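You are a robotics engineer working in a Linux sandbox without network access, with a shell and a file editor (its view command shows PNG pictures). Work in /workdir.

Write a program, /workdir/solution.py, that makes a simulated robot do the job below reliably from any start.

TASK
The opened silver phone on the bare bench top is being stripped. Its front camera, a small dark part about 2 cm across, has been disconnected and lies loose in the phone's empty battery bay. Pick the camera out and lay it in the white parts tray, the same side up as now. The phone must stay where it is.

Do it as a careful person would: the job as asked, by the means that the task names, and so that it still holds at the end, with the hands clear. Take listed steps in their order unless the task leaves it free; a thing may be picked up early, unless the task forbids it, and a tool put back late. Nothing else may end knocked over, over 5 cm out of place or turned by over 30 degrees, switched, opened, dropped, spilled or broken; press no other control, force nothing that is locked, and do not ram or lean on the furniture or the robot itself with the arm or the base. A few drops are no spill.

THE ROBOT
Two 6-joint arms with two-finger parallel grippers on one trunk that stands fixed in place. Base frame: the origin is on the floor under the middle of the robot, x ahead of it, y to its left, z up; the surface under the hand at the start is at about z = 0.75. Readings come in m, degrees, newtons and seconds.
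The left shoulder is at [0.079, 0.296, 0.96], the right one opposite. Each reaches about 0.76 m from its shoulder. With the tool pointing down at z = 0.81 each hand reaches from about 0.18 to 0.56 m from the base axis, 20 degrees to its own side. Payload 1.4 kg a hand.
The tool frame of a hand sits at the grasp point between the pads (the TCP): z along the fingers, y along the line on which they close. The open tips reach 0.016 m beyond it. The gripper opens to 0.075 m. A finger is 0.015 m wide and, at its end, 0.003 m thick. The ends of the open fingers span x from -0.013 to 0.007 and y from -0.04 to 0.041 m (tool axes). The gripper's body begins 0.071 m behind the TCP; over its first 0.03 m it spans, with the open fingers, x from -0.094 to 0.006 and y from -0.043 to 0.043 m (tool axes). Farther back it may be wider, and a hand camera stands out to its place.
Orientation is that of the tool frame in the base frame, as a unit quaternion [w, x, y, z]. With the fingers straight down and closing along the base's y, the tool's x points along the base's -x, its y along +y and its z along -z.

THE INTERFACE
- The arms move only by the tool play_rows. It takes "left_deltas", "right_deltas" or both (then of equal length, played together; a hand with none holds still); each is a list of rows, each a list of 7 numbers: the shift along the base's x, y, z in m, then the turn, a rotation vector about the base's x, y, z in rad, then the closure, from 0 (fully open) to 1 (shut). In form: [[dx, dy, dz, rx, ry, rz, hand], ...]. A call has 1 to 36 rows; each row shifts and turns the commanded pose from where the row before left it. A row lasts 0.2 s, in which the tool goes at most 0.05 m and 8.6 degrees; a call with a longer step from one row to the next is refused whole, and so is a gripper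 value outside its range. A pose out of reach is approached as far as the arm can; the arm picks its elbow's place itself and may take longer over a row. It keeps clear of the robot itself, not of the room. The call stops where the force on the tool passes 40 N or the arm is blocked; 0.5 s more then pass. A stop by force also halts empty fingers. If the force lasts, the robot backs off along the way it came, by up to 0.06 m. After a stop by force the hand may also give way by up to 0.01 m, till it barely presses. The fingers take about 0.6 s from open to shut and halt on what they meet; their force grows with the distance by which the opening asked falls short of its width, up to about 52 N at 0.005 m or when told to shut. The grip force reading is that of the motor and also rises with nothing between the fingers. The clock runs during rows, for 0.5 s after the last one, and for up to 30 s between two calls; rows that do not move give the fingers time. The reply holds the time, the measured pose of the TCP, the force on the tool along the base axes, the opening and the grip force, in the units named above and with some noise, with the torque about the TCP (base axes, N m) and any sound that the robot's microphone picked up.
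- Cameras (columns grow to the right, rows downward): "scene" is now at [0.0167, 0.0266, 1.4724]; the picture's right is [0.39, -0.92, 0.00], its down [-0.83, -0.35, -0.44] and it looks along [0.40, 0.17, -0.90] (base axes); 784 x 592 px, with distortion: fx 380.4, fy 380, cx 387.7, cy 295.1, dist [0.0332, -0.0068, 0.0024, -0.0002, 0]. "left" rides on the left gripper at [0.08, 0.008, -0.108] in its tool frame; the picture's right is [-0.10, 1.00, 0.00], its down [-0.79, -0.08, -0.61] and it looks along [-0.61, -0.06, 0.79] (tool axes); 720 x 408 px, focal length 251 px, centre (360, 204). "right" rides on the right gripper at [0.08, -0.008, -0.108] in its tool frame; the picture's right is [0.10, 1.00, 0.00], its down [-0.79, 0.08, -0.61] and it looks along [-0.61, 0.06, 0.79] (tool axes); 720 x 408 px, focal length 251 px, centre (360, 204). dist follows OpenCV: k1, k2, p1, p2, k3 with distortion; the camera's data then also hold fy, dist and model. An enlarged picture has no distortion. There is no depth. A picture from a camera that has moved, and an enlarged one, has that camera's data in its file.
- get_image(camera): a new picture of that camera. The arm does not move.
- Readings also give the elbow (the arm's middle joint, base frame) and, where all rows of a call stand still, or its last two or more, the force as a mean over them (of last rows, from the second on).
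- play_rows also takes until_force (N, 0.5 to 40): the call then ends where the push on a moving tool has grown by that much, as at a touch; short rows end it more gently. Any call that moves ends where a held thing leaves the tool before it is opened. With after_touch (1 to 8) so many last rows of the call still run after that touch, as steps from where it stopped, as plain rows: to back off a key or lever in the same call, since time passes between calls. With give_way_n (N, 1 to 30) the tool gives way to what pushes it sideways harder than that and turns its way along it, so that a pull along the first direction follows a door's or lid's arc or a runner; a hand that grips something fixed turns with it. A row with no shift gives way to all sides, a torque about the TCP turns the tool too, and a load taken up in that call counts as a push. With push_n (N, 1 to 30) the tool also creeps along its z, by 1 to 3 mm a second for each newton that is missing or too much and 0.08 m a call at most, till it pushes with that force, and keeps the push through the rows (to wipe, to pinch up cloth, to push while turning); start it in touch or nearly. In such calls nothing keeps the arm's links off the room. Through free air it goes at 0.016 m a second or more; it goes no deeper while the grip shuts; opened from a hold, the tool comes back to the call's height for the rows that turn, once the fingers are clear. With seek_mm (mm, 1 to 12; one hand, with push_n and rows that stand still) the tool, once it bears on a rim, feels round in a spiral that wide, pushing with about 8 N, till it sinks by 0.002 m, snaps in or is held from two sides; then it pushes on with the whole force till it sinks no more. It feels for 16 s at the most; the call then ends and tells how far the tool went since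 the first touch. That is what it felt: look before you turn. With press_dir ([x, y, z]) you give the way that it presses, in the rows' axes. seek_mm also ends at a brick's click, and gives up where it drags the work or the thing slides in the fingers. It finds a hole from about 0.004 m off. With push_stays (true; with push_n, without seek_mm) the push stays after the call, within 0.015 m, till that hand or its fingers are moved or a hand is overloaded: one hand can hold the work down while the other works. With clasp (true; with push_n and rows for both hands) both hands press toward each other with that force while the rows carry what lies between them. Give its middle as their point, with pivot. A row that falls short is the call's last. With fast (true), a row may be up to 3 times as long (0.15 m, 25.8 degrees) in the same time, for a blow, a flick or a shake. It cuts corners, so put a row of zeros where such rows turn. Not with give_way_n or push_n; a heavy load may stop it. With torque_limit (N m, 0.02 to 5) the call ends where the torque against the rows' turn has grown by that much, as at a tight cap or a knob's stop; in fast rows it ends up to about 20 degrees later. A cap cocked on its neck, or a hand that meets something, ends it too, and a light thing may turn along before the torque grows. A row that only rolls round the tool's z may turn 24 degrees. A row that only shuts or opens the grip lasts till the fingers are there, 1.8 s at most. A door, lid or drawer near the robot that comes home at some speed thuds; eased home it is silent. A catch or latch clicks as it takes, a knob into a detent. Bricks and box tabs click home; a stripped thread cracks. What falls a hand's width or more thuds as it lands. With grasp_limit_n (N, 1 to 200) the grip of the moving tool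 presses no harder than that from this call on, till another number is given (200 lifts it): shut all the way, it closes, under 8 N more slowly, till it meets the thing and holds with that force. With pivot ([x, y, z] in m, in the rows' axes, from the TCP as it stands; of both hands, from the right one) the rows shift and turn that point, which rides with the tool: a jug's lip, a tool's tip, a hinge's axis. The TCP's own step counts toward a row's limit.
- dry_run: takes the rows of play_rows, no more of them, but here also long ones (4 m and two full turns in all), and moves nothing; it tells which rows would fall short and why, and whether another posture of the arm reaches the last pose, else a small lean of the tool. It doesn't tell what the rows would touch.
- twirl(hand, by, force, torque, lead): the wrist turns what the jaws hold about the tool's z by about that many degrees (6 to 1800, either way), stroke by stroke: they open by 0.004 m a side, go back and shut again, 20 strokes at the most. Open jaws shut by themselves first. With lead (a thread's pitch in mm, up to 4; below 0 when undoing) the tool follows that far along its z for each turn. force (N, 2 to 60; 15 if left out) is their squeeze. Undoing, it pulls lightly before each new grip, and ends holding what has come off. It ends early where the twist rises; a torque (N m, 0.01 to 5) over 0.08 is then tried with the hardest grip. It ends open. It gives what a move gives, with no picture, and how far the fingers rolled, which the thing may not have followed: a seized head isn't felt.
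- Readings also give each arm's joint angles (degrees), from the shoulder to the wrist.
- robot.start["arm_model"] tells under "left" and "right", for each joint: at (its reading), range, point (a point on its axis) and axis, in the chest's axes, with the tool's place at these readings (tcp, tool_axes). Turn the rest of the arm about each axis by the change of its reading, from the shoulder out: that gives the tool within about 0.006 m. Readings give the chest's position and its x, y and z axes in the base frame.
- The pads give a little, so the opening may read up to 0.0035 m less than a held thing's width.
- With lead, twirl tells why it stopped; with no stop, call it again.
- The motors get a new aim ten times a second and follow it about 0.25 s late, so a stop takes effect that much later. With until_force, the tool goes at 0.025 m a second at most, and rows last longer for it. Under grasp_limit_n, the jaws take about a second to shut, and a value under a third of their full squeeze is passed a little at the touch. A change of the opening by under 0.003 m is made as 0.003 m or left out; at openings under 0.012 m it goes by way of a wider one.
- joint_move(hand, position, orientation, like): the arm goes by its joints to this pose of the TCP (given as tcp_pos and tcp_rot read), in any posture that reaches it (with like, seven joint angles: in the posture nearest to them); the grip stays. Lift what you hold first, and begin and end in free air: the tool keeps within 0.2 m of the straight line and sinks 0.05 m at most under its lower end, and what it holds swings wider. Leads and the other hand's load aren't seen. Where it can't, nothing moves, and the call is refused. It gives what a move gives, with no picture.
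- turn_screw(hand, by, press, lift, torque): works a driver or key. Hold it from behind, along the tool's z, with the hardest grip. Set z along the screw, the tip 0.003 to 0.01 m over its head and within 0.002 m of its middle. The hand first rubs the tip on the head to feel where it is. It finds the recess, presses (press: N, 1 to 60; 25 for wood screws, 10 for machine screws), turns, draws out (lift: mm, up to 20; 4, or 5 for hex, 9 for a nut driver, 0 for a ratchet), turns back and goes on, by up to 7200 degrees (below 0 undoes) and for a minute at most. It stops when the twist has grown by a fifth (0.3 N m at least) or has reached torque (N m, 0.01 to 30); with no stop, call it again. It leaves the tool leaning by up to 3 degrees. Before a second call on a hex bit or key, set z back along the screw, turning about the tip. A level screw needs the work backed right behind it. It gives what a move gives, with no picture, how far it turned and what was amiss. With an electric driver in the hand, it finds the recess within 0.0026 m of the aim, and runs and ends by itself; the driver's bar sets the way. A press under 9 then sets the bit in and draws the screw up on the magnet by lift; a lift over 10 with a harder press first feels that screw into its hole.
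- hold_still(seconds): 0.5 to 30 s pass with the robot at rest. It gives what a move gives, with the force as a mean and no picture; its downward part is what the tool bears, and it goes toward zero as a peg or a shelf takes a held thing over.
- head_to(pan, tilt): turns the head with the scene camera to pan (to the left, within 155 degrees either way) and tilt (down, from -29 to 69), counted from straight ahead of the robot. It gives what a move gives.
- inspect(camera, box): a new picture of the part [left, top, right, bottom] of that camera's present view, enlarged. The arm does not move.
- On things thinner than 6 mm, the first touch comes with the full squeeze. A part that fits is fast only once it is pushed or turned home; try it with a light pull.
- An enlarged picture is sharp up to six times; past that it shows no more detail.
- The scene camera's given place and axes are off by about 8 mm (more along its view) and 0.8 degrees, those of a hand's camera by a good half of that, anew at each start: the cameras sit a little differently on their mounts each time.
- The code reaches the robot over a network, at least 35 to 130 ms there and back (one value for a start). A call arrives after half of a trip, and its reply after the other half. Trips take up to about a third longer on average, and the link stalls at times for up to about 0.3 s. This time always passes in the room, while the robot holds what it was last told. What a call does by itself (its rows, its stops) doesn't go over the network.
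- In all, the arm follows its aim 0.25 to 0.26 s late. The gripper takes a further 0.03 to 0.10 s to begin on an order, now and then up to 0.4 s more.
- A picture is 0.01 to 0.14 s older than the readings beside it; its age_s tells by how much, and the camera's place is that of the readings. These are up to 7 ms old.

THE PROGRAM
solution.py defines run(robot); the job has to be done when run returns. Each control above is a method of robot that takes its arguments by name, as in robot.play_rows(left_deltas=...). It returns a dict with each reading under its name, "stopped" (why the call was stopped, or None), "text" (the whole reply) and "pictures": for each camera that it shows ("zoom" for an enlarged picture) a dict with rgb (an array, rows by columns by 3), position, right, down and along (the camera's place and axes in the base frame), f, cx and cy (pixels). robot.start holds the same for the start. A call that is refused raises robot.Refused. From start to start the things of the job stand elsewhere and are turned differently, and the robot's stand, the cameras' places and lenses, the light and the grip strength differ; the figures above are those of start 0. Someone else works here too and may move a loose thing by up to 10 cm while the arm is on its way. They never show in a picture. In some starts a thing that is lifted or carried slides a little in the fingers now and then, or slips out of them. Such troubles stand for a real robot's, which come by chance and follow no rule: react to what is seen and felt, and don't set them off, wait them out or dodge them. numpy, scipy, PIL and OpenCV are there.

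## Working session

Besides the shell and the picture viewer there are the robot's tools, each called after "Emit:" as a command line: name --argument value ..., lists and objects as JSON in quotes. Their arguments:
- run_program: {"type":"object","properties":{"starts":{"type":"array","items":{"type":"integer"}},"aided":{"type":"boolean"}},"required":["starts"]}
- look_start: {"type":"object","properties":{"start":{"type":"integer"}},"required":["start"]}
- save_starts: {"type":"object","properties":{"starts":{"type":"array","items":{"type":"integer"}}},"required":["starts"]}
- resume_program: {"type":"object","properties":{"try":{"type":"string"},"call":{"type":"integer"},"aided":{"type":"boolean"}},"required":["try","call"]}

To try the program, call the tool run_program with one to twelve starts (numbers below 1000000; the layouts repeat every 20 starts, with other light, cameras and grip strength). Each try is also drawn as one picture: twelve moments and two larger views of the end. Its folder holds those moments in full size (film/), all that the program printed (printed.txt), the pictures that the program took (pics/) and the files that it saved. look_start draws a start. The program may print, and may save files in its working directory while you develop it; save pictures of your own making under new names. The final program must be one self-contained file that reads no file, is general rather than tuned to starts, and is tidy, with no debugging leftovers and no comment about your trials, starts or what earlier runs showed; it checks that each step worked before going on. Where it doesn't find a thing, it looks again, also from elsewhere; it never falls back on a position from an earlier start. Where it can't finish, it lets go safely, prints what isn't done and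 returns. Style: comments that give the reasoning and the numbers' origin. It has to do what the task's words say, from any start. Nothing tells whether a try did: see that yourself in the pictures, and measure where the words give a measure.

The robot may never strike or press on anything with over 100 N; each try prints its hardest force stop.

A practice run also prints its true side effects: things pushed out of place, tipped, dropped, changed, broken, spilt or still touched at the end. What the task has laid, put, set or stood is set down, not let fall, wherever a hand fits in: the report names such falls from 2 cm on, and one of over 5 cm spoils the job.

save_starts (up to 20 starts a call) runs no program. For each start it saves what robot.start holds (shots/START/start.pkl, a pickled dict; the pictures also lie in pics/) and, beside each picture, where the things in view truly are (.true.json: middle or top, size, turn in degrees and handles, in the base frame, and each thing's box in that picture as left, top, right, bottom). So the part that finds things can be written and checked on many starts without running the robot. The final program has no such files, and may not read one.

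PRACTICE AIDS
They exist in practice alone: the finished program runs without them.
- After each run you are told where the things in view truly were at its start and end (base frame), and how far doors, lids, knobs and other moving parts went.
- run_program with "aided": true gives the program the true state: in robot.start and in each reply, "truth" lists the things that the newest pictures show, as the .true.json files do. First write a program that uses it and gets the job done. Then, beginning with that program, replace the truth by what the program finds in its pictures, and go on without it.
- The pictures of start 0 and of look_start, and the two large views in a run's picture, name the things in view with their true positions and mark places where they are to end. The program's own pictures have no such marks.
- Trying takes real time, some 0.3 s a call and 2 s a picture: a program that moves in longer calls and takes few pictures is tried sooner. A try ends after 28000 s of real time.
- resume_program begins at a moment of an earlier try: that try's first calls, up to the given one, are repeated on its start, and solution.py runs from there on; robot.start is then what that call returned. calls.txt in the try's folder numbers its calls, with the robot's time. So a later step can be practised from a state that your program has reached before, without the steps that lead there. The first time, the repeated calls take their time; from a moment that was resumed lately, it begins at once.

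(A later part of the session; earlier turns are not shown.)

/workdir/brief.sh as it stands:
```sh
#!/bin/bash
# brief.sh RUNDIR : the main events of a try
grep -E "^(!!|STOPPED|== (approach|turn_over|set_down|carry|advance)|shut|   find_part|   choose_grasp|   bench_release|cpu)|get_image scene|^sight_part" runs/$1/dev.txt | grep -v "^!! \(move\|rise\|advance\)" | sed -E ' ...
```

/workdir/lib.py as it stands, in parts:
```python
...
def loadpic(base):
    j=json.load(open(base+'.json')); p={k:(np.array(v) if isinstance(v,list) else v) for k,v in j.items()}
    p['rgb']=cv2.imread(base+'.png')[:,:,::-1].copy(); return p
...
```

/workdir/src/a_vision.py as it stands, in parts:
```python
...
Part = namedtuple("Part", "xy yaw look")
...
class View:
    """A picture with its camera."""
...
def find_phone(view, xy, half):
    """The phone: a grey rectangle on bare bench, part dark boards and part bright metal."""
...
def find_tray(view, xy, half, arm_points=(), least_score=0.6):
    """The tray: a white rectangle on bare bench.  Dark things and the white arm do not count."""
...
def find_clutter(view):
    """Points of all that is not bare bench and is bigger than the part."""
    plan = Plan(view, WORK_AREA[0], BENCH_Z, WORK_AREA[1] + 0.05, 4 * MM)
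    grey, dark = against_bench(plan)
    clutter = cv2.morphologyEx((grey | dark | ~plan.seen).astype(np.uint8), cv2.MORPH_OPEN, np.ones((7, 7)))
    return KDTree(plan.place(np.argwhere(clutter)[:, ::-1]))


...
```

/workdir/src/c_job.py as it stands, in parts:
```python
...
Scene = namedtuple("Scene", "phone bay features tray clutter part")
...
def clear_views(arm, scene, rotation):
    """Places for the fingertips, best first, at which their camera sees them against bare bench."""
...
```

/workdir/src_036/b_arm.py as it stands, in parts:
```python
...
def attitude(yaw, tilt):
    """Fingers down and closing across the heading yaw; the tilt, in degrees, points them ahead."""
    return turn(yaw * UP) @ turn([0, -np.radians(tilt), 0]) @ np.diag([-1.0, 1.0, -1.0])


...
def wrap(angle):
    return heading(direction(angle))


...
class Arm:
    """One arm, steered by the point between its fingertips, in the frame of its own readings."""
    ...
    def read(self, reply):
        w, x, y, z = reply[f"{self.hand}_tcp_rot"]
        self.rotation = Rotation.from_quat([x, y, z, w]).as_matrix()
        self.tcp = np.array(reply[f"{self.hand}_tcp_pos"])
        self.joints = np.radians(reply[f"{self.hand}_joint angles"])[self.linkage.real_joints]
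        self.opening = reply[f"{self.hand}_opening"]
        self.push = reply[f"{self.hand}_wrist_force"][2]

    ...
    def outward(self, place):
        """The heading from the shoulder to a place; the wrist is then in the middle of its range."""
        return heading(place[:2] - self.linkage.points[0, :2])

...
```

```bash
cd /workdir; cat > t14.py <<'E'
import pickle,json,numpy as np,glob,time,itertools
src=open('src/a_vision.py').read()+open('src/b_arm.py').read()+open('src/c_job.py').read()
import types; S=types.ModuleType('S'); exec(src,S.__dict__)
from lib import loadpic
seen=set()
for d in sorted(glob.glob('runs/01[3-9]_start*')+glob.glob('runs/02*_start*')):
    k=int(d.split('start')[1])%20
    if k in seen: continue
    sc=sorted(glob.glob(f'{d}/pics/*scene.png'))
    if len(sc)<2: continue
    v=S.View(loadpic(sc[1][:-4]))
    st=pickle.load(open(f'/workdir/shots/{k}/start.pkl','rb'))
    ph,tr=S.find_phone(v,*S.WORK_AREA),S.find_tray(v,*S.WORK_AREA)
    if ph is None or tr is None: continue
    seen.add(k)
    scene=S.Scene(ph,None,None,tr,S.find_clutter(v),S.Part(ph.xy+[0,0.01],0,None))
    out=[];t=time.time()
    for h in ('left','right'):
        arm=S.Arm(type('R',(),{'start':st}),h)
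        for dy in (0,):
            o=arm.outward(ph.xy); rot=S.attitude(o+np.clip(S.wrap(0-o),-np.pi/4,np.pi/4),6)
            sight=rot@S.TIP_SIGHT; b=0.15/-sight[2]; sp=(1+b)*0.0375*rot[:2,1]
            for p in itertools.islice(S.clear_views(arm,scene,rot),2):
                xy=(p+b*sight)[:2]
                out.append((h[0],np.round((xy-ph.xy)*1e3).astype(int).tolist(),round(1e3*scene.clutter.query([xy+sp,xy-sp])[0].min())))
    print(k,ph.xy.round(2),out,round(time.time()-t,1))
E
python3 t14.py
```

```text
3 [0.53 0.09] [('l', [30, 0], 48), ('l', [0, 0], 45), ('r', [-120, 0], 32), ('r', [-120, -30], 7)] 0.2
6 [0.49 0.04] [('l', [0, 0], 50), ('l', [-30, 0], 50), ('r', [-30, 0], 50), ('r', [-60, 0], 52)] 0.0
8 [0.43 0.13] [('l', [0, 0], 50), ('l', [-30, 0], 51), ('r', [-90, 0], 59), ('r', [-120, 0], 70)] 0.0
14 [0.48 0.07] [('l', [0, 0], 48), ('l', [-30, 0], 48), ('r', [-60, 0], 49), ('r', [-90, 0], 59)] 0.0
0 [0.49 0.15] [('l', [60, 0], 48), ('l', [90, 0], 51), ('r', [-120, -30], 24), ('r', [-120, -60], 13)] 0.2
17 [0.43 0.04] [('l', [0, 0], 50), ('l', [-30, 0], 51), ('r', [0, 0], 50), ('r', [-30, 0], 51)] 0.0
19 [0.41 0.15] [('l', [0, 0], 50), ('l', [-30, 0], 50), ('r', [-90, 0], 60), ('r', [-120, 0], 69)] 0.0
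1 [0.44 0.11] [('l', [0, 0], 52), ('l', [-30, 0], 52), ('r', [-60, 0], 45), ('r', [-120, 30], 59)] 0.0
2 [0.49 0.08] [('l', [60, 0], 52), ('l', [-90, 0], 57), ('r', [-90, 0], 57), ('r', [-120, 0], 64)] 0.0
4 [0.43 0.1 ] [('l', [0, 0], 45), ('l', [30, 0], 48), ('r', [-60, 0], 48), ('r', [-90, 0], 55)] 0.0
```

Emit:
run_program --starts '[100,101,102,103,104,105,106,107,108,109]' --aided false

```text
start 100: the program ran to its end; ended at 89 s after 84 calls; force stops 0; side effects: none; picture: runs/037_start100/film.png
truly, at the start (base frame, m): front camera middle [0.476, 0.149, 0.753], turned -90.0 degrees; white parts tray top [0.422, -0.036, 0.753], turned -23.0 degrees; opened phone middle [0.48, 0.14, 0.753], turned -90.0 degrees; speaker module middle [0.43, 0.12, 0.753], turned -90.0 degrees; logic board middle [0.489, 0.132, 0.753], turned -90.0 degrees; parts tray middle [0.422, -0.036, 0.757], turned -23.0 degrees; rear camera middle [0.541, 0.12, 0.753], turned -90.0 degrees; speaker module middle [0.699, 0.306, 0.8], turned -85.0 degrees; opened phone middle [0.747, 0.33, 0.8], turned -85.0 degrees; logic board middle [0.757, 0.323, 0.799], turned -85.0 degrees; opened phone middle [0.759, 0.328, 0.793], turned -81.0 degrees; mobile phone middle [0.76, 0.324, 0.786], turned -88.0 degrees; logic board middle [0.77, 0.321, 0.792], turned -81.0 degrees; fan rotor middle [0.597, 0.51, 1.156], turned to -0.2 degrees (shut 0.0, open 360.0)
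truly, at the end (base frame, m): front camera middle [0.412, -0.039, 0.756], turned -132.0 degrees; white parts tray top [0.422, -0.036, 0.753], turned -23.0 degrees; opened phone middle [0.48, 0.14, 0.753], turned -90.0 degrees; phone screw middle [0.417, 0.129, 0.753], turned -90.0 degrees; speaker module middle [0.43, 0.12, 0.753], turned -90.0 degrees; phone screw middle [0.448, 0.127, 0.753], turned -90.0 degrees; phone screw middle [0.441, 0.111, 0.753], turned -90.0 degrees; logic board middle [0.489, 0.131, 0.753], turned -90.0 degrees; phone screw middle [0.51, 0.112, 0.753], turned -90.0 degrees; phone screw middle [0.53, 0.128, 0.753], turned -90.0 degrees; parts tray middle [0.422, -0.036, 0.757], turned -23.0 degrees; rear camera middle [0.541, 0.12, 0.753], turned -90.0 degrees; fan rotor middle [0.597, 0.51, 1.156], turned to -0.2 degrees (shut 0.0, open 360.0); table fan middle [0.601, 0.574, 0.935], turned -90.0 degrees; speaker module middle [0.699, 0.306, 0.8], turned -85.0 degrees
truly, parts that move: fan rotor turns from 0 (shut) to 360 (open) degrees: -0.2 at the start, -0.2 to -0.2 on the way, -0.2 at the end; tweezer arm turns from 0 (shut) to 3 (open) degrees: 3.2 at the start, 3.2 to 3.2 on the way, 3.2 at the end; fan dial turns from 0 (shut) to 120 (open) degrees: 0 at the start, 0 to 0 on the way, 0 at the end
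The front camera lies in the parts tray, lens up.

start 101: the program ran to its end; ended at 86 s after 79 calls; force stops 0; side effects: none; picture: runs/037_start101/film.png
truly, at the start (base frame, m): front camera middle [0.426, 0.099, 0.753], turned -90.0 degrees; white parts tray top [0.337, -0.108, 0.753], turned -27.0 degrees; opened phone middle [0.43, 0.09, 0.753], turned -90.0 degrees; parts tray middle [0.337, -0.108, 0.757], turned -27.0 degrees; fan dial middle [0.516, 0.531, 0.951], turned to 0.0 degrees (shut 0.0, open 120.0); table fan middle [0.551, 0.524, 0.935], turned -90.0 degrees; speaker module middle [0.38, 0.07, 0.753], turned -90.0 degrees; logic board middle [0.439, 0.082, 0.753], turned -90.0 degrees; fan rotor middle [0.547, 0.46, 1.156], turned to -0.2 degrees (shut 0.0, open 360.0); tilting fan head middle [0.547, 0.489, 1.157], turned to -0.0 degrees (shut 0.0, open 30.0); rear camera middle [0.491, 0.07, 0.753], turned -90.0 degrees
truly, at the end (base frame, m): front camera middle [0.326, -0.111, 0.756], turned -147.0 degrees; white parts tray top [0.337, -0.109, 0.753], turned -27.0 degrees; opened phone middle [0.43, 0.09, 0.753], turned -90.0 degrees; parts tray middle [0.337, -0.109, 0.757], turned -27.0 degrees; speaker module middle [0.38, 0.07, 0.753], turned -90.0 degrees; logic board middle [0.44, 0.082, 0.753], turned -90.0 degrees; table fan middle [0.551, 0.524, 0.935], turned -90.0 degrees; rear camera middle [0.491, 0.07, 0.753], turned -90.0 degrees; fan rotor middle [0.547, 0.46, 1.156], turned to -0.2 degrees (shut 0.0, open 360.0); tilting fan head middle [0.547, 0.489, 1.157], turned to -0.0 degrees (shut 0.0, open 30.0); speaker module middle [0.649, 0.256, 0.8], turned -85.0 degrees; opened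 phone middle [0.697, 0.28, 0.8], turned -85.0 degrees
truly, parts that move: fan dial turns from 0 (shut) to 120 (open) degrees: 0 at the start, 0 to 0 on the way, 0 at the end; fan rotor turns from 0 (shut) to 360 (open) degrees: -0.2 at the start, -0.2 to -0.2 on the way, -0.2 at the end; tilting fan head turns from 0 (shut) to 30 (open) degrees: -0 at the start, -0 to -0 on the way, -0 at the end; tweezer arm turns from 0 (shut) to 3 (open) degrees: 3.2 at the start, 3.2 to 3.2 on the way, 3.2 at the end
The front camera lies in the parts tray, lens up.

start 102: the program ran to its end; ended at 83 s after 85 calls; force stops 0; side effects: none; picture: runs/037_start102/film.png
truly, at the start (base frame, m): front camera middle [0.476, 0.099, 0.753], turned -90.0 degrees; white parts tray top [0.451, -0.092, 0.753], turned 121.0 degrees; opened phone middle [0.48, 0.09, 0.753], turned -90.0 degrees; speaker module middle [0.43, 0.07, 0.753], turned -90.0 degrees; logic board middle [0.489, 0.082, 0.753], turned -90.0 degrees; rear camera middle [0.541, 0.07, 0.753], turned -90.0 degrees; parts tray middle [0.451, -0.092, 0.757], turned 121.0 degrees; opened phone middle [0.747, 0.28, 0.8], turned -85.0 degrees; logic board middle [0.757, 0.273, 0.799], turned -85.0 degrees; mobile phone middle [0.76, 0.274, 0.786], turned -88.0 degrees
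truly, at the end (base frame, m): front camera middle [0.45, -0.098, 0.756], turned -132.0 degrees; white parts tray top [0.453, -0.092, 0.753], turned 121.0 degrees; opened phone middle [0.48, 0.087, 0.753], turned -90.0 degrees; speaker module middle [0.429, 0.068, 0.753], turned -90.0 degrees; parts tray middle [0.453, -0.092, 0.757], turned 121.0 degrees; phone screw middle [0.441, 0.059, 0.753], turned -90.0 degrees; logic board middle [0.489, 0.079, 0.753], turned -90.0 degrees; phone screw middle [0.51, 0.059, 0.753], turned -90.0 degrees; rear camera middle [0.541, 0.067, 0.753], turned -90.0 degrees; table fan middle [0.601, 0.524, 0.935], turned -90.0 degrees; fan rotor middle [0.597, 0.46, 1.156], turned to -0.2 degrees (shut 0.0, open 360.0); tilting fan head middle [0.597, 0.489, 1.157], turned to -0.0 degrees (shut 0.0, open 30.0)
truly, parts that move: fan rotor turns from 0 (shut) to 360 (open) degrees: -0.2 at the start, -0.2 to -0.2 on the way, -0.2 at the end; tilting fan head turns from 0 (shut) to 30 (open) degrees: -0 at the start, -0 to -0 on the way, -0 at the end; tweezer arm turns from 0 (shut) to 3 (open) degrees: 3.2 at the start, 3.2 to 3.2 on the way, 3.2 at the end; fan dial turns from 0 (shut) to 120 (open) degrees: 0 at the start, 0 to 0 on the way, 0 at the end
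The front camera lies in the parts tray, lens up.

start 103: the program ran to its end; ended at 108 s after 119 calls; force stops 0; side effects: none; picture: runs/037_start103/film.png
truly, at the start (base frame, m): front camera middle [0.526, 0.099, 0.753], turned -90.0 degrees; white parts tray top [0.459, -0.085, 0.753], turned 34.0 degrees; opened phone middle [0.53, 0.09, 0.753], turned -90.0 degrees; parts tray middle [0.459, -0.085, 0.757], turned 34.0 degrees; speaker module middle [0.48, 0.07, 0.753], turned -90.0 degrees; logic board middle [0.539, 0.082, 0.753], turned -90.0 degrees
truly, at the end (base frame, m): front camera middle [0.46, -0.091, 0.756], turned -132.0 degrees; white parts tray top [0.46, -0.082, 0.753], turned 34.0 degrees; opened phone middle [0.531, 0.091, 0.753], turned -90.0 degrees; parts tray middle [0.46, -0.082, 0.757], turned 34.0 degrees; speaker module middle [0.481, 0.071, 0.753], turned -90.0 degrees; phone screw middle [0.493, 0.062, 0.753], turned -90.0 degrees; fan dial middle [0.616, 0.531, 0.951], turned to 0.0 degrees (shut 0.0, open 120.0); logic board middle [0.541, 0.082, 0.753], turned -90.0 degrees; phone screw middle [0.562, 0.063, 0.753], turned -90.0 degrees; rear camera middle [0.592, 0.071, 0.753], turned -90.0 degrees
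truly, parts that move: fan dial turns from 0 (shut) to 120 (open) degrees: 0 at the start, 0 to 0 on the way, 0 at the end; tweezer arm turns from 0 (shut) to 3 (open) degrees: 3.2 at the start, 3.2 to 3.2 on the way, 3.2 at the end
The front camera lies in the parts tray, lens up.

start 104: the program ran to its end; ended at 84 s after 85 calls; force stops 0; side effects: none; picture: runs/037_start104/film.png
truly, at the start (base frame, m): front camera middle [0.426, 0.099, 0.753], turned -90.0 degrees; white parts tray top [0.376, -0.115, 0.753], turned -167.0 degrees; opened phone middle [0.43, 0.09, 0.753], turned -90.0 degrees; speaker module middle [0.38, 0.07, 0.753], turned -90.0 degrees; logic board middle [0.439, 0.082, 0.753], turned -90.0 degrees; parts tray middle [0.376, -0.115, 0.757], turned -167.0 degrees; rear camera middle [0.491, 0.07, 0.753], turned -90.0 degrees; speaker module middle [0.649, 0.256, 0.8], turned -85.0 degrees; opened phone middle [0.697, 0.28, 0.8], turned -85.0 degrees; logic board middle [0.707, 0.273, 0.799], turned -85.0 degrees; opened phone middle [0.709, 0.278, 0.793], turned -81.0 degrees; mobile phone middle [0.71, 0.274, 0.786], turned -88.0 degrees; logic board middle [0.72, 0.271, 0.792], turned -81.0 degrees; fan rotor middle [0.547, 0.46, 1.156], turned to -0.2 degrees (shut 0.0, open 360.0); table fan middle [0.551, 0.524, 0.935], turned -90.0 degrees; inline switch middle [0.716, 0.351, 0.761], turned -78.0 degrees
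truly, at the end (base frame, m): front camera middle [0.377, -0.111, 0.756], turned -142.0 degrees; white parts tray top [0.376, -0.115, 0.753], turned -167.0 degrees; opened phone middle [0.43, 0.09, 0.753], turned -90.0 degrees; parts tray middle [0.376, -0.115, 0.757], turned -167.0 degrees; speaker module middle [0.38, 0.07, 0.753], turned -90.0 degrees; logic board middle [0.44, 0.082, 0.753], turned -90.0 degrees; table fan middle [0.551, 0.524, 0.935], turned -90.0 degrees; rear camera middle [0.491, 0.07, 0.753], turned -90.0 degrees; fan rotor middle [0.547, 0.46, 1.156], turned to -0.2 degrees (shut 0.0, open 360.0); tilting fan head middle [0.547, 0.489, 1.157], turned to -0.0 degrees (shut 0.0, open 30.0); speaker module middle [0.649, 0.256, 0.8], turned -85.0 degrees; opened phone middle [0.697, 0.28, 0.8], turned -85.0 degrees
truly, parts that move: fan rotor turns from 0 (shut) to 360 (open) degrees: -0.2 at the start, -0.2 to -0.2 on the way, -0.2 at the end; tilting fan head turns from 0 (shut) to 30 (open) degrees: -0 at the start, -0 to -0 on the way, -0 at the end; tweezer arm turns from 0 (shut) to 3 (open) degrees: 3.2 at the start, 3.2 to 3.2 on the way, 3.2 at the end; fan dial turns from 0 (shut) to 120 (open) degrees: 0 at the start, 0 to 0 on the way, 0 at the end
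The front camera lies in the parts tray, lens up.

start 105: the program ran to its end; ended at 68 s after 66 calls; force stops 0; side effects: none; picture: runs/037_start105/film.png
truly, at the start (base frame, m): front camera middle [0.476, 0.099, 0.753], turned -90.0 degrees; white parts tray top [0.394, -0.031, 0.753], turned 178.0 degrees; opened phone middle [0.48, 0.09, 0.753], turned -90.0 degrees; parts tray middle [0.394, -0.031, 0.757], turned 178.0 degrees; speaker module middle [0.43, 0.07, 0.753], turned -90.0 degrees; logic board middle [0.489, 0.082, 0.753], turned -90.0 degrees; rear camera middle [0.541, 0.07, 0.753], turned -90.0 degrees; fan rotor middle [0.597, 0.46, 1.156], turned to -0.2 degrees (shut 0.0, open 360.0)
truly, at the end (base frame, m): front camera middle [0.393, -0.029, 0.756], turned -129.0 degrees; white parts tray top [0.394, -0.031, 0.753], turned 178.0 degrees; opened phone middle [0.48, 0.088, 0.753], turned -90.0 degrees; phone screw middle [0.417, 0.078, 0.753], turned -90.0 degrees; speaker module middle [0.429, 0.069, 0.753], turned -90.0 degrees; phone screw middle [0.448, 0.075, 0.753], turned -90.0 degrees; phone screw middle [0.441, 0.06, 0.753], turned -90.0 degrees; parts tray middle [0.394, -0.031, 0.757], turned 178.0 degrees; fan dial middle [0.566, 0.531, 0.951], turned to 0.0 degrees (shut 0.0, open 120.0); logic board middle [0.489, 0.08, 0.753], turned -90.0 degrees; phone screw middle [0.51, 0.06, 0.753], turned -90.0 degrees; table fan middle [0.601, 0.524, 0.935], turned -90.0 degrees; fan rotor middle [0.597, 0.46, 1.156], turned to -0.2 degrees (shut 0.0, open 360.0); tilting fan head middle [0.597, 0.489, 1.157], turned to -0.0 degrees (shut 0.0, open 30.0)
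truly, parts that move: fan rotor turns from 0 (shut) to 360 (open) degrees: -0.2 at the start, -0.2 to -0.2 on the way, -0.2 at the end; fan dial turns from 0 (shut) to 120 (open) degrees: 0 at the start, 0 to 0 on the way, 0 at the end; tilting fan head turns from 0 (shut) to 30 (open) degrees: -0 at the start, -0 to -0 on the way, -0 at the end; tweezer arm turns from 0 (shut) to 3 (open) degrees: 3.2 at the start, 3.2 to 3.2 on the way, 3.2 at the end
Looking again: the left arm: stopped in row 11 (left hand): the held thing left the tool; the commanded pose is now the measured one
The front camera lies in the parts tray, lens up.

start 106: the program ran to its end; ended at 79 s after 75 calls; force stops 0; side effects: none; picture: runs/037_start106/film.png
truly, at the start (base frame, m): front camera middle [0.476, 0.049, 0.753], turned -90.0 degrees; white parts tray top [0.447, -0.21, 0.753], turned -165.0 degrees; opened phone middle [0.48, 0.04, 0.753], turned -90.0 degrees; parts tray middle [0.447, -0.21, 0.757], turned -165.0 degrees; speaker module middle [0.43, 0.02, 0.753], turned -90.0 degrees; logic board middle [0.49, 0.032, 0.753], turned -90.0 degrees; fan rotor middle [0.597, 0.409, 1.156], turned to -0.2 degrees (shut 0.0, open 360.0); fan dial middle [0.566, 0.481, 0.951], turned to 0.0 degrees (shut 0.0, open 120.0)
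truly, at the end (base frame, m): front camera middle [0.447, -0.191, 0.756], turned -144.0 degrees; white parts tray top [0.448, -0.211, 0.753], turned -165.0 degrees; opened phone middle [0.48, 0.037, 0.753], turned -90.0 degrees; parts tray middle [0.448, -0.211, 0.757], turned -165.0 degrees; fan dial middle [0.566, 0.481, 0.951], turned to 0.0 degrees (shut 0.0, open 120.0); speaker module middle [0.43, 0.018, 0.753], turned -90.0 degrees; table fan middle [0.601, 0.474, 0.935], turned -90.0 degrees; fan rotor middle [0.597, 0.409, 1.156], turned to -0.2 degrees (shut 0.0, open 360.0); logic board middle [0.49, 0.029, 0.753], turned -90.0 degrees; tilting fan head middle [0.597, 0.439, 1.157], turned to -0.0 degrees (shut 0.0, open 30.0)
truly, parts that move: fan rotor turns from 0 (shut) to 360 (open) degrees: -0.2 at the start, -0.2 to -0.2 on the way, -0.2 at the end; fan dial turns from 0 (shut) to 120 (open) degrees: 0 at the start, 0 to 0 on the way, 0 at the end; tilting fan head turns from 0 (shut) to 30 (open) degrees: -0 at the start, -0 to -0 on the way, -0 at the end; tweezer arm turns from 0 (shut) to 3 (open) degrees: 3.2 at the start, 3.2 to 3.2 on the way, 3.2 at the end; cross screwdriver swivel turns from 0 (shut) to 360 (open) degrees: -1.6 at the start, -1.6 to -1.6 on the way, -1.6 at the end
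The front camera lies in the parts tray, lens up.

start 107: the program ran to its end; ended at 82 s after 81 calls; force stops 0; side effects: none; picture: runs/037_start107/film.png
truly, at the start (base frame, m): front camera middle [0.476, 0.149, 0.753], turned -90.0 degrees; white parts tray top [0.45, -0.088, 0.753], turned 84.0 degrees; opened phone middle [0.48, 0.14, 0.753], turned -90.0 degrees; parts tray middle [0.45, -0.088, 0.757], turned 84.0 degrees; speaker module middle [0.43, 0.12, 0.753], turned -90.0 degrees; fan dial middle [0.566, 0.581, 0.951], turned to 0.0 degrees (shut 0.0, open 120.0); logic board middle [0.49, 0.132, 0.753], turned -90.0 degrees; fan rotor middle [0.597, 0.509, 1.156], turned to -0.2 degrees (shut 0.0, open 360.0); tilting fan head middle [0.597, 0.539, 1.157], turned to -0.0 degrees (shut 0.0, open 30.0); table fan middle [0.601, 0.574, 0.935], turned -90.0 degrees
truly, at the end (base frame, m): front camera middle [0.444, -0.096, 0.756], turned -131.0 degrees; white parts tray top [0.447, -0.09, 0.753], turned 84.0 degrees; opened phone middle [0.48, 0.141, 0.753], turned -90.0 degrees; speaker module middle [0.43, 0.121, 0.753], turned -90.0 degrees; parts tray middle [0.447, -0.09, 0.757], turned 84.0 degrees; logic board middle [0.489, 0.132, 0.753], turned -90.0 degrees; fan rotor middle [0.597, 0.509, 1.156], turned to -0.2 degrees (shut 0.0, open 360.0); table fan middle [0.601, 0.574, 0.935], turned -90.0 degrees
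truly, parts that move: fan dial turns from 0 (shut) to 120 (open) degrees: 0 at the start, 0 to 0 on the way, 0 at the end; fan rotor turns from 0 (shut) to 360 (open) degrees: -0.2 at the start, -0.2 to -0.2 on the way, -0.2 at the end; tilting fan head turns from 0 (shut) to 30 (open) degrees: -0 at the start, -0 to -0 on the way, -0 at the end; tweezer arm turns from 0 (shut) to 3 (open) degrees: 3.2 at the start, 3.2 to 3.2 on the way, 3.2 at the end
The front camera lies in the parts tray, lens up.

start 108: the program ran to its end; ended at 78 s after 77 calls; force stops 0; side effects: none; picture: runs/037_start108/film.png
truly, at the start (base frame, m): front camera middle [0.426, 0.149, 0.753], turned -90.0 degrees; white parts tray top [0.374, -0.109, 0.753], turned -84.0 degrees; opened phone middle [0.43, 0.14, 0.753], turned -90.0 degrees; parts tray middle [0.374, -0.109, 0.757], turned -84.0 degrees; speaker module middle [0.38, 0.12, 0.753], turned -90.0 degrees; logic board middle [0.44, 0.132, 0.753], turned -90.0 degrees; tilting fan head middle [0.547, 0.538, 1.157], turned to -0.0 degrees (shut 0.0, open 30.0); table fan middle [0.551, 0.574, 0.935], turned -90.0 degrees; rear camera middle [0.491, 0.12, 0.753], turned -90.0 degrees; tweezer arm middle [0.709, -0.086, 0.792], turned to 3.2 degrees (shut 0.0, open 3.0); curved tweezers middle [0.719, -0.089, 0.787], turned -5.0 degrees
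truly, at the end (base frame, m): front camera middle [0.379, -0.092, 0.756], turned -146.0 degrees; white parts tray top [0.374, -0.109, 0.753], turned -84.0 degrees; opened phone middle [0.43, 0.14, 0.753], turned -90.0 degrees; speaker module middle [0.38, 0.12, 0.753], turned -90.0 degrees; parts tray middle [0.374, -0.109, 0.757], turned -84.0 degrees; logic board middle [0.44, 0.132, 0.753], turned -90.0 degrees; rear camera middle [0.491, 0.12, 0.753], turned -90.0 degrees; fan rotor middle [0.547, 0.508, 1.156], turned to -0.1 degrees (shut 0.0, open 360.0); table fan middle [0.551, 0.574, 0.935], turned -90.0 degrees; speaker module middle [0.649, 0.306, 0.8], turned -85.0 degrees; tilting fan head middle [0.547, 0.538, 1.157], turned to -0.0 degrees (shut 0.0, open 30.0)
truly, parts that move: tilting fan head turns from 0 (shut) to 30 (open) degrees: -0 at the start, -0 to -0 on the way, -0 at the end; tweezer arm turns from 0 (shut) to 3 (open) degrees: 3.2 at the start, 3.2 to 3.2 on the way, 3.2 at the end; fan rotor turns from 0 (shut) to 360 (open) degrees: -0.1 at the start, -0.1 to -0.1 on the way, -0.1 at the end; fan dial turns from 0 (shut) to 120 (open) degrees: 0 at the start, 0 to 0 on the way, 0 at the end
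The front camera lies in the parts tray, lens up.

start 109: the program ran to its end; ended at 81 s after 82 calls; force stops 0; side effects: none; picture: runs/037_start109/film.png
truly, at the start (base frame, m): front camera middle [0.426, 0.099, 0.753], turned -90.0 degrees; white parts tray top [0.36, -0.132, 0.753], turned 131.0 degrees; opened phone middle [0.43, 0.09, 0.753], turned -90.0 degrees; parts tray middle [0.36, -0.132, 0.757], turned 131.0 degrees; speaker module middle [0.38, 0.07, 0.753], turned -90.0 degrees; logic board middle [0.439, 0.082, 0.753], turned -90.0 degrees; rear camera middle [0.491, 0.07, 0.753], turned -90.0 degrees; speaker module middle [0.649, 0.256, 0.8], turned -85.0 degrees; speaker module middle [0.662, 0.251, 0.793], turned -81.0 degrees; opened phone middle [0.697, 0.28, 0.8], turned -85.0 degrees; tweezer arm middle [0.709, -0.136, 0.792], turned to 3.2 degrees (shut 0.0, open 3.0); logic board middle [0.707, 0.273, 0.799], turned -85.0 degrees; opened phone middle [0.709, 0.278, 0.793], turned -81.0 degrees; mobile phone middle [0.71, 0.274, 0.786], turned -88.0 degrees; logic board middle [0.72, 0.271, 0.792], turned -81.0 degrees; repair mat middle [0.75, 0.0, 0.786], turned -88.0 degrees
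truly, at the end (base frame, m): front camera middle [0.366, -0.118, 0.756], turned -147.0 degrees; white parts tray top [0.36, -0.132, 0.753], turned 131.0 degrees; opened phone middle [0.43, 0.09, 0.753], turned -90.0 degrees; parts tray middle [0.36, -0.132, 0.757], turned 131.0 degrees; speaker module middle [0.38, 0.07, 0.753], turned -90.0 degrees; logic board middle [0.44, 0.082, 0.753], turned -90.0 degrees; rear camera middle [0.491, 0.07, 0.753], turned -90.0 degrees; fan rotor middle [0.547, 0.46, 1.156], turned to -0.2 degrees (shut 0.0, open 360.0); table fan middle [0.551, 0.524, 0.935], turned -90.0 degrees; tilting fan head middle [0.547, 0.489, 1.157], turned to -0.0 degrees (shut 0.0, open 30.0); speaker module middle [0.649, 0.256, 0.8], turned -85.0 degrees
truly, parts that move: tweezer arm turns from 0 (shut) to 3 (open) degrees: 3.2 at the start, 3.2 to 3.2 on the way, 3.2 at the end; fan rotor turns from 0 (shut) to 360 (open) degrees: -0.2 at the start, -0.2 to -0.2 on the way, -0.2 at the end; tilting fan head turns from 0 (shut) to 30 (open) degrees: -0 at the start, -0 to -0 on the way, -0 at the end; fan dial turns from 0 (shut) to 120 (open) degrees: 0 at the start, 0 to 0 on the way, 0 at the end
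The front camera lies in the parts tray, lens up.
```

```bash
cd /workdir; ./brief.sh 037_start105; grep -n -B6 -A6 "STOPPED" runs/037_start105/dev.txt | cut -c1-140; grep -c "find_fingertips None" runs/037_*/dev.txt; ./brief.sh 037_start103
```

```text
  #4  
   find_part Part([495.0, 108.4] 0 0)
   choose_grasp Grasp(left 0 6 g0)
   choose_grasp room 5.0 floor 1 cube
== approach (Grasp(left 0 6 g0), [477.9, 92.0, 752.6])
sight_part tip-spot [5.0, -1.5, 0.0] yaw 0 
sight_part tip-spot [2.1, 0.2, 0.9] yaw 0 
shut tip [477.0, 92.6, 757.0] open 9.4 grip 15.3
STOPPED stopped in row 11 (left hand): the held thing left the tool; the commanded pose is now the measured one
!! carry Setback('the left arm: stopped in row 11 (left hand): the held thing left the tool; the commanded pose is now the measure
  #64  
   find_part Part([408.8, -25.4] -40 0)
cpu 12
93-   move l tip [475.5, 93.5, 766.2] lead [-2.1, 3.0, -8.2] open 9.4 Fz -1.9 t 54.2
94-   move l tip [474.8, 93.9, 766.4] lead [-3.6, 3.8, -10.0] open 9.4 Fz -2.1 t 55.0
95-   move l tip [476.8, 92.8, 770.1] lead [-2.7, 3.4, -8.3] open 9.4 Fz -1.7 t 55.8
96-   move l tip [476.4, 92.3, 791.7] lead [-3.1, 2.9, -8.5] open 9.8 Fz -0.9 t 57.5
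97-rise tip [476.4, 92.3, 791.7] open 9.8 grip 8.5
98-== pick Grasp(left 0 6 g0)
99:STOPPED stopped in row 11 (left hand): the held thing left the tool; the commanded pose is now the measured one
100-!! move Setback('the left arm: stopped in row 11 (left hand): the held thing left the tool; the commanded pose is now the measured one')
101-!! carry Setback('the left arm: stopped in row 11 (left hand): the held thing left the tool; the commanded pose is now the measured one'
102-!! advance Setback('the left arm: stopped in row 11 (left hand): the held thing left the tool; the commanded pose is now the measured on
103-open_to tip [392.3, -44.5, 797.8] open 8.3 grip 0.0
104-== leave_part None
105-   move l tip [262.4, 308.9, 930.1] lead [2.4, -1.1, 0.1] open 8.3 Fz -1.2 t 66.5
runs/037_start100/dev.txt:0
runs/037_start101/dev.txt:0
runs/037_start102/dev.txt:0
runs/037_start103/dev.txt:0
runs/037_start104/dev.txt:0
runs/037_start105/dev.txt:0
runs/037_start106/dev.txt:0
runs/037_start107/dev.txt:0
runs/037_start108/dev.txt:0
runs/037_start109/dev.txt:0
  #4  
   find_part Part([522.0, 98.2] 0 0)
   choose_grasp Grasp(left 0 12 g0)
   choose_grasp room 5.1 floor 1 cube
== approach (Grasp(left 0 18 g0), [532.4, 102.3, 742.2])
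sight_part tip-spot [6.5, -1.7, 0.0] yaw 0 
sight_part tip-spot [2.6, -0.8, 1.3] yaw 0 
shut tip [534.9, 100.6, 744.6] open 9.5 grip 11.3
  #73  
== carry Release([466.5, -90.5, 745.2] -45 24)
== set_down None
== advance None
  #117  
   find_part Part([458.2, -98.5] -42 0)
cpu 13
```

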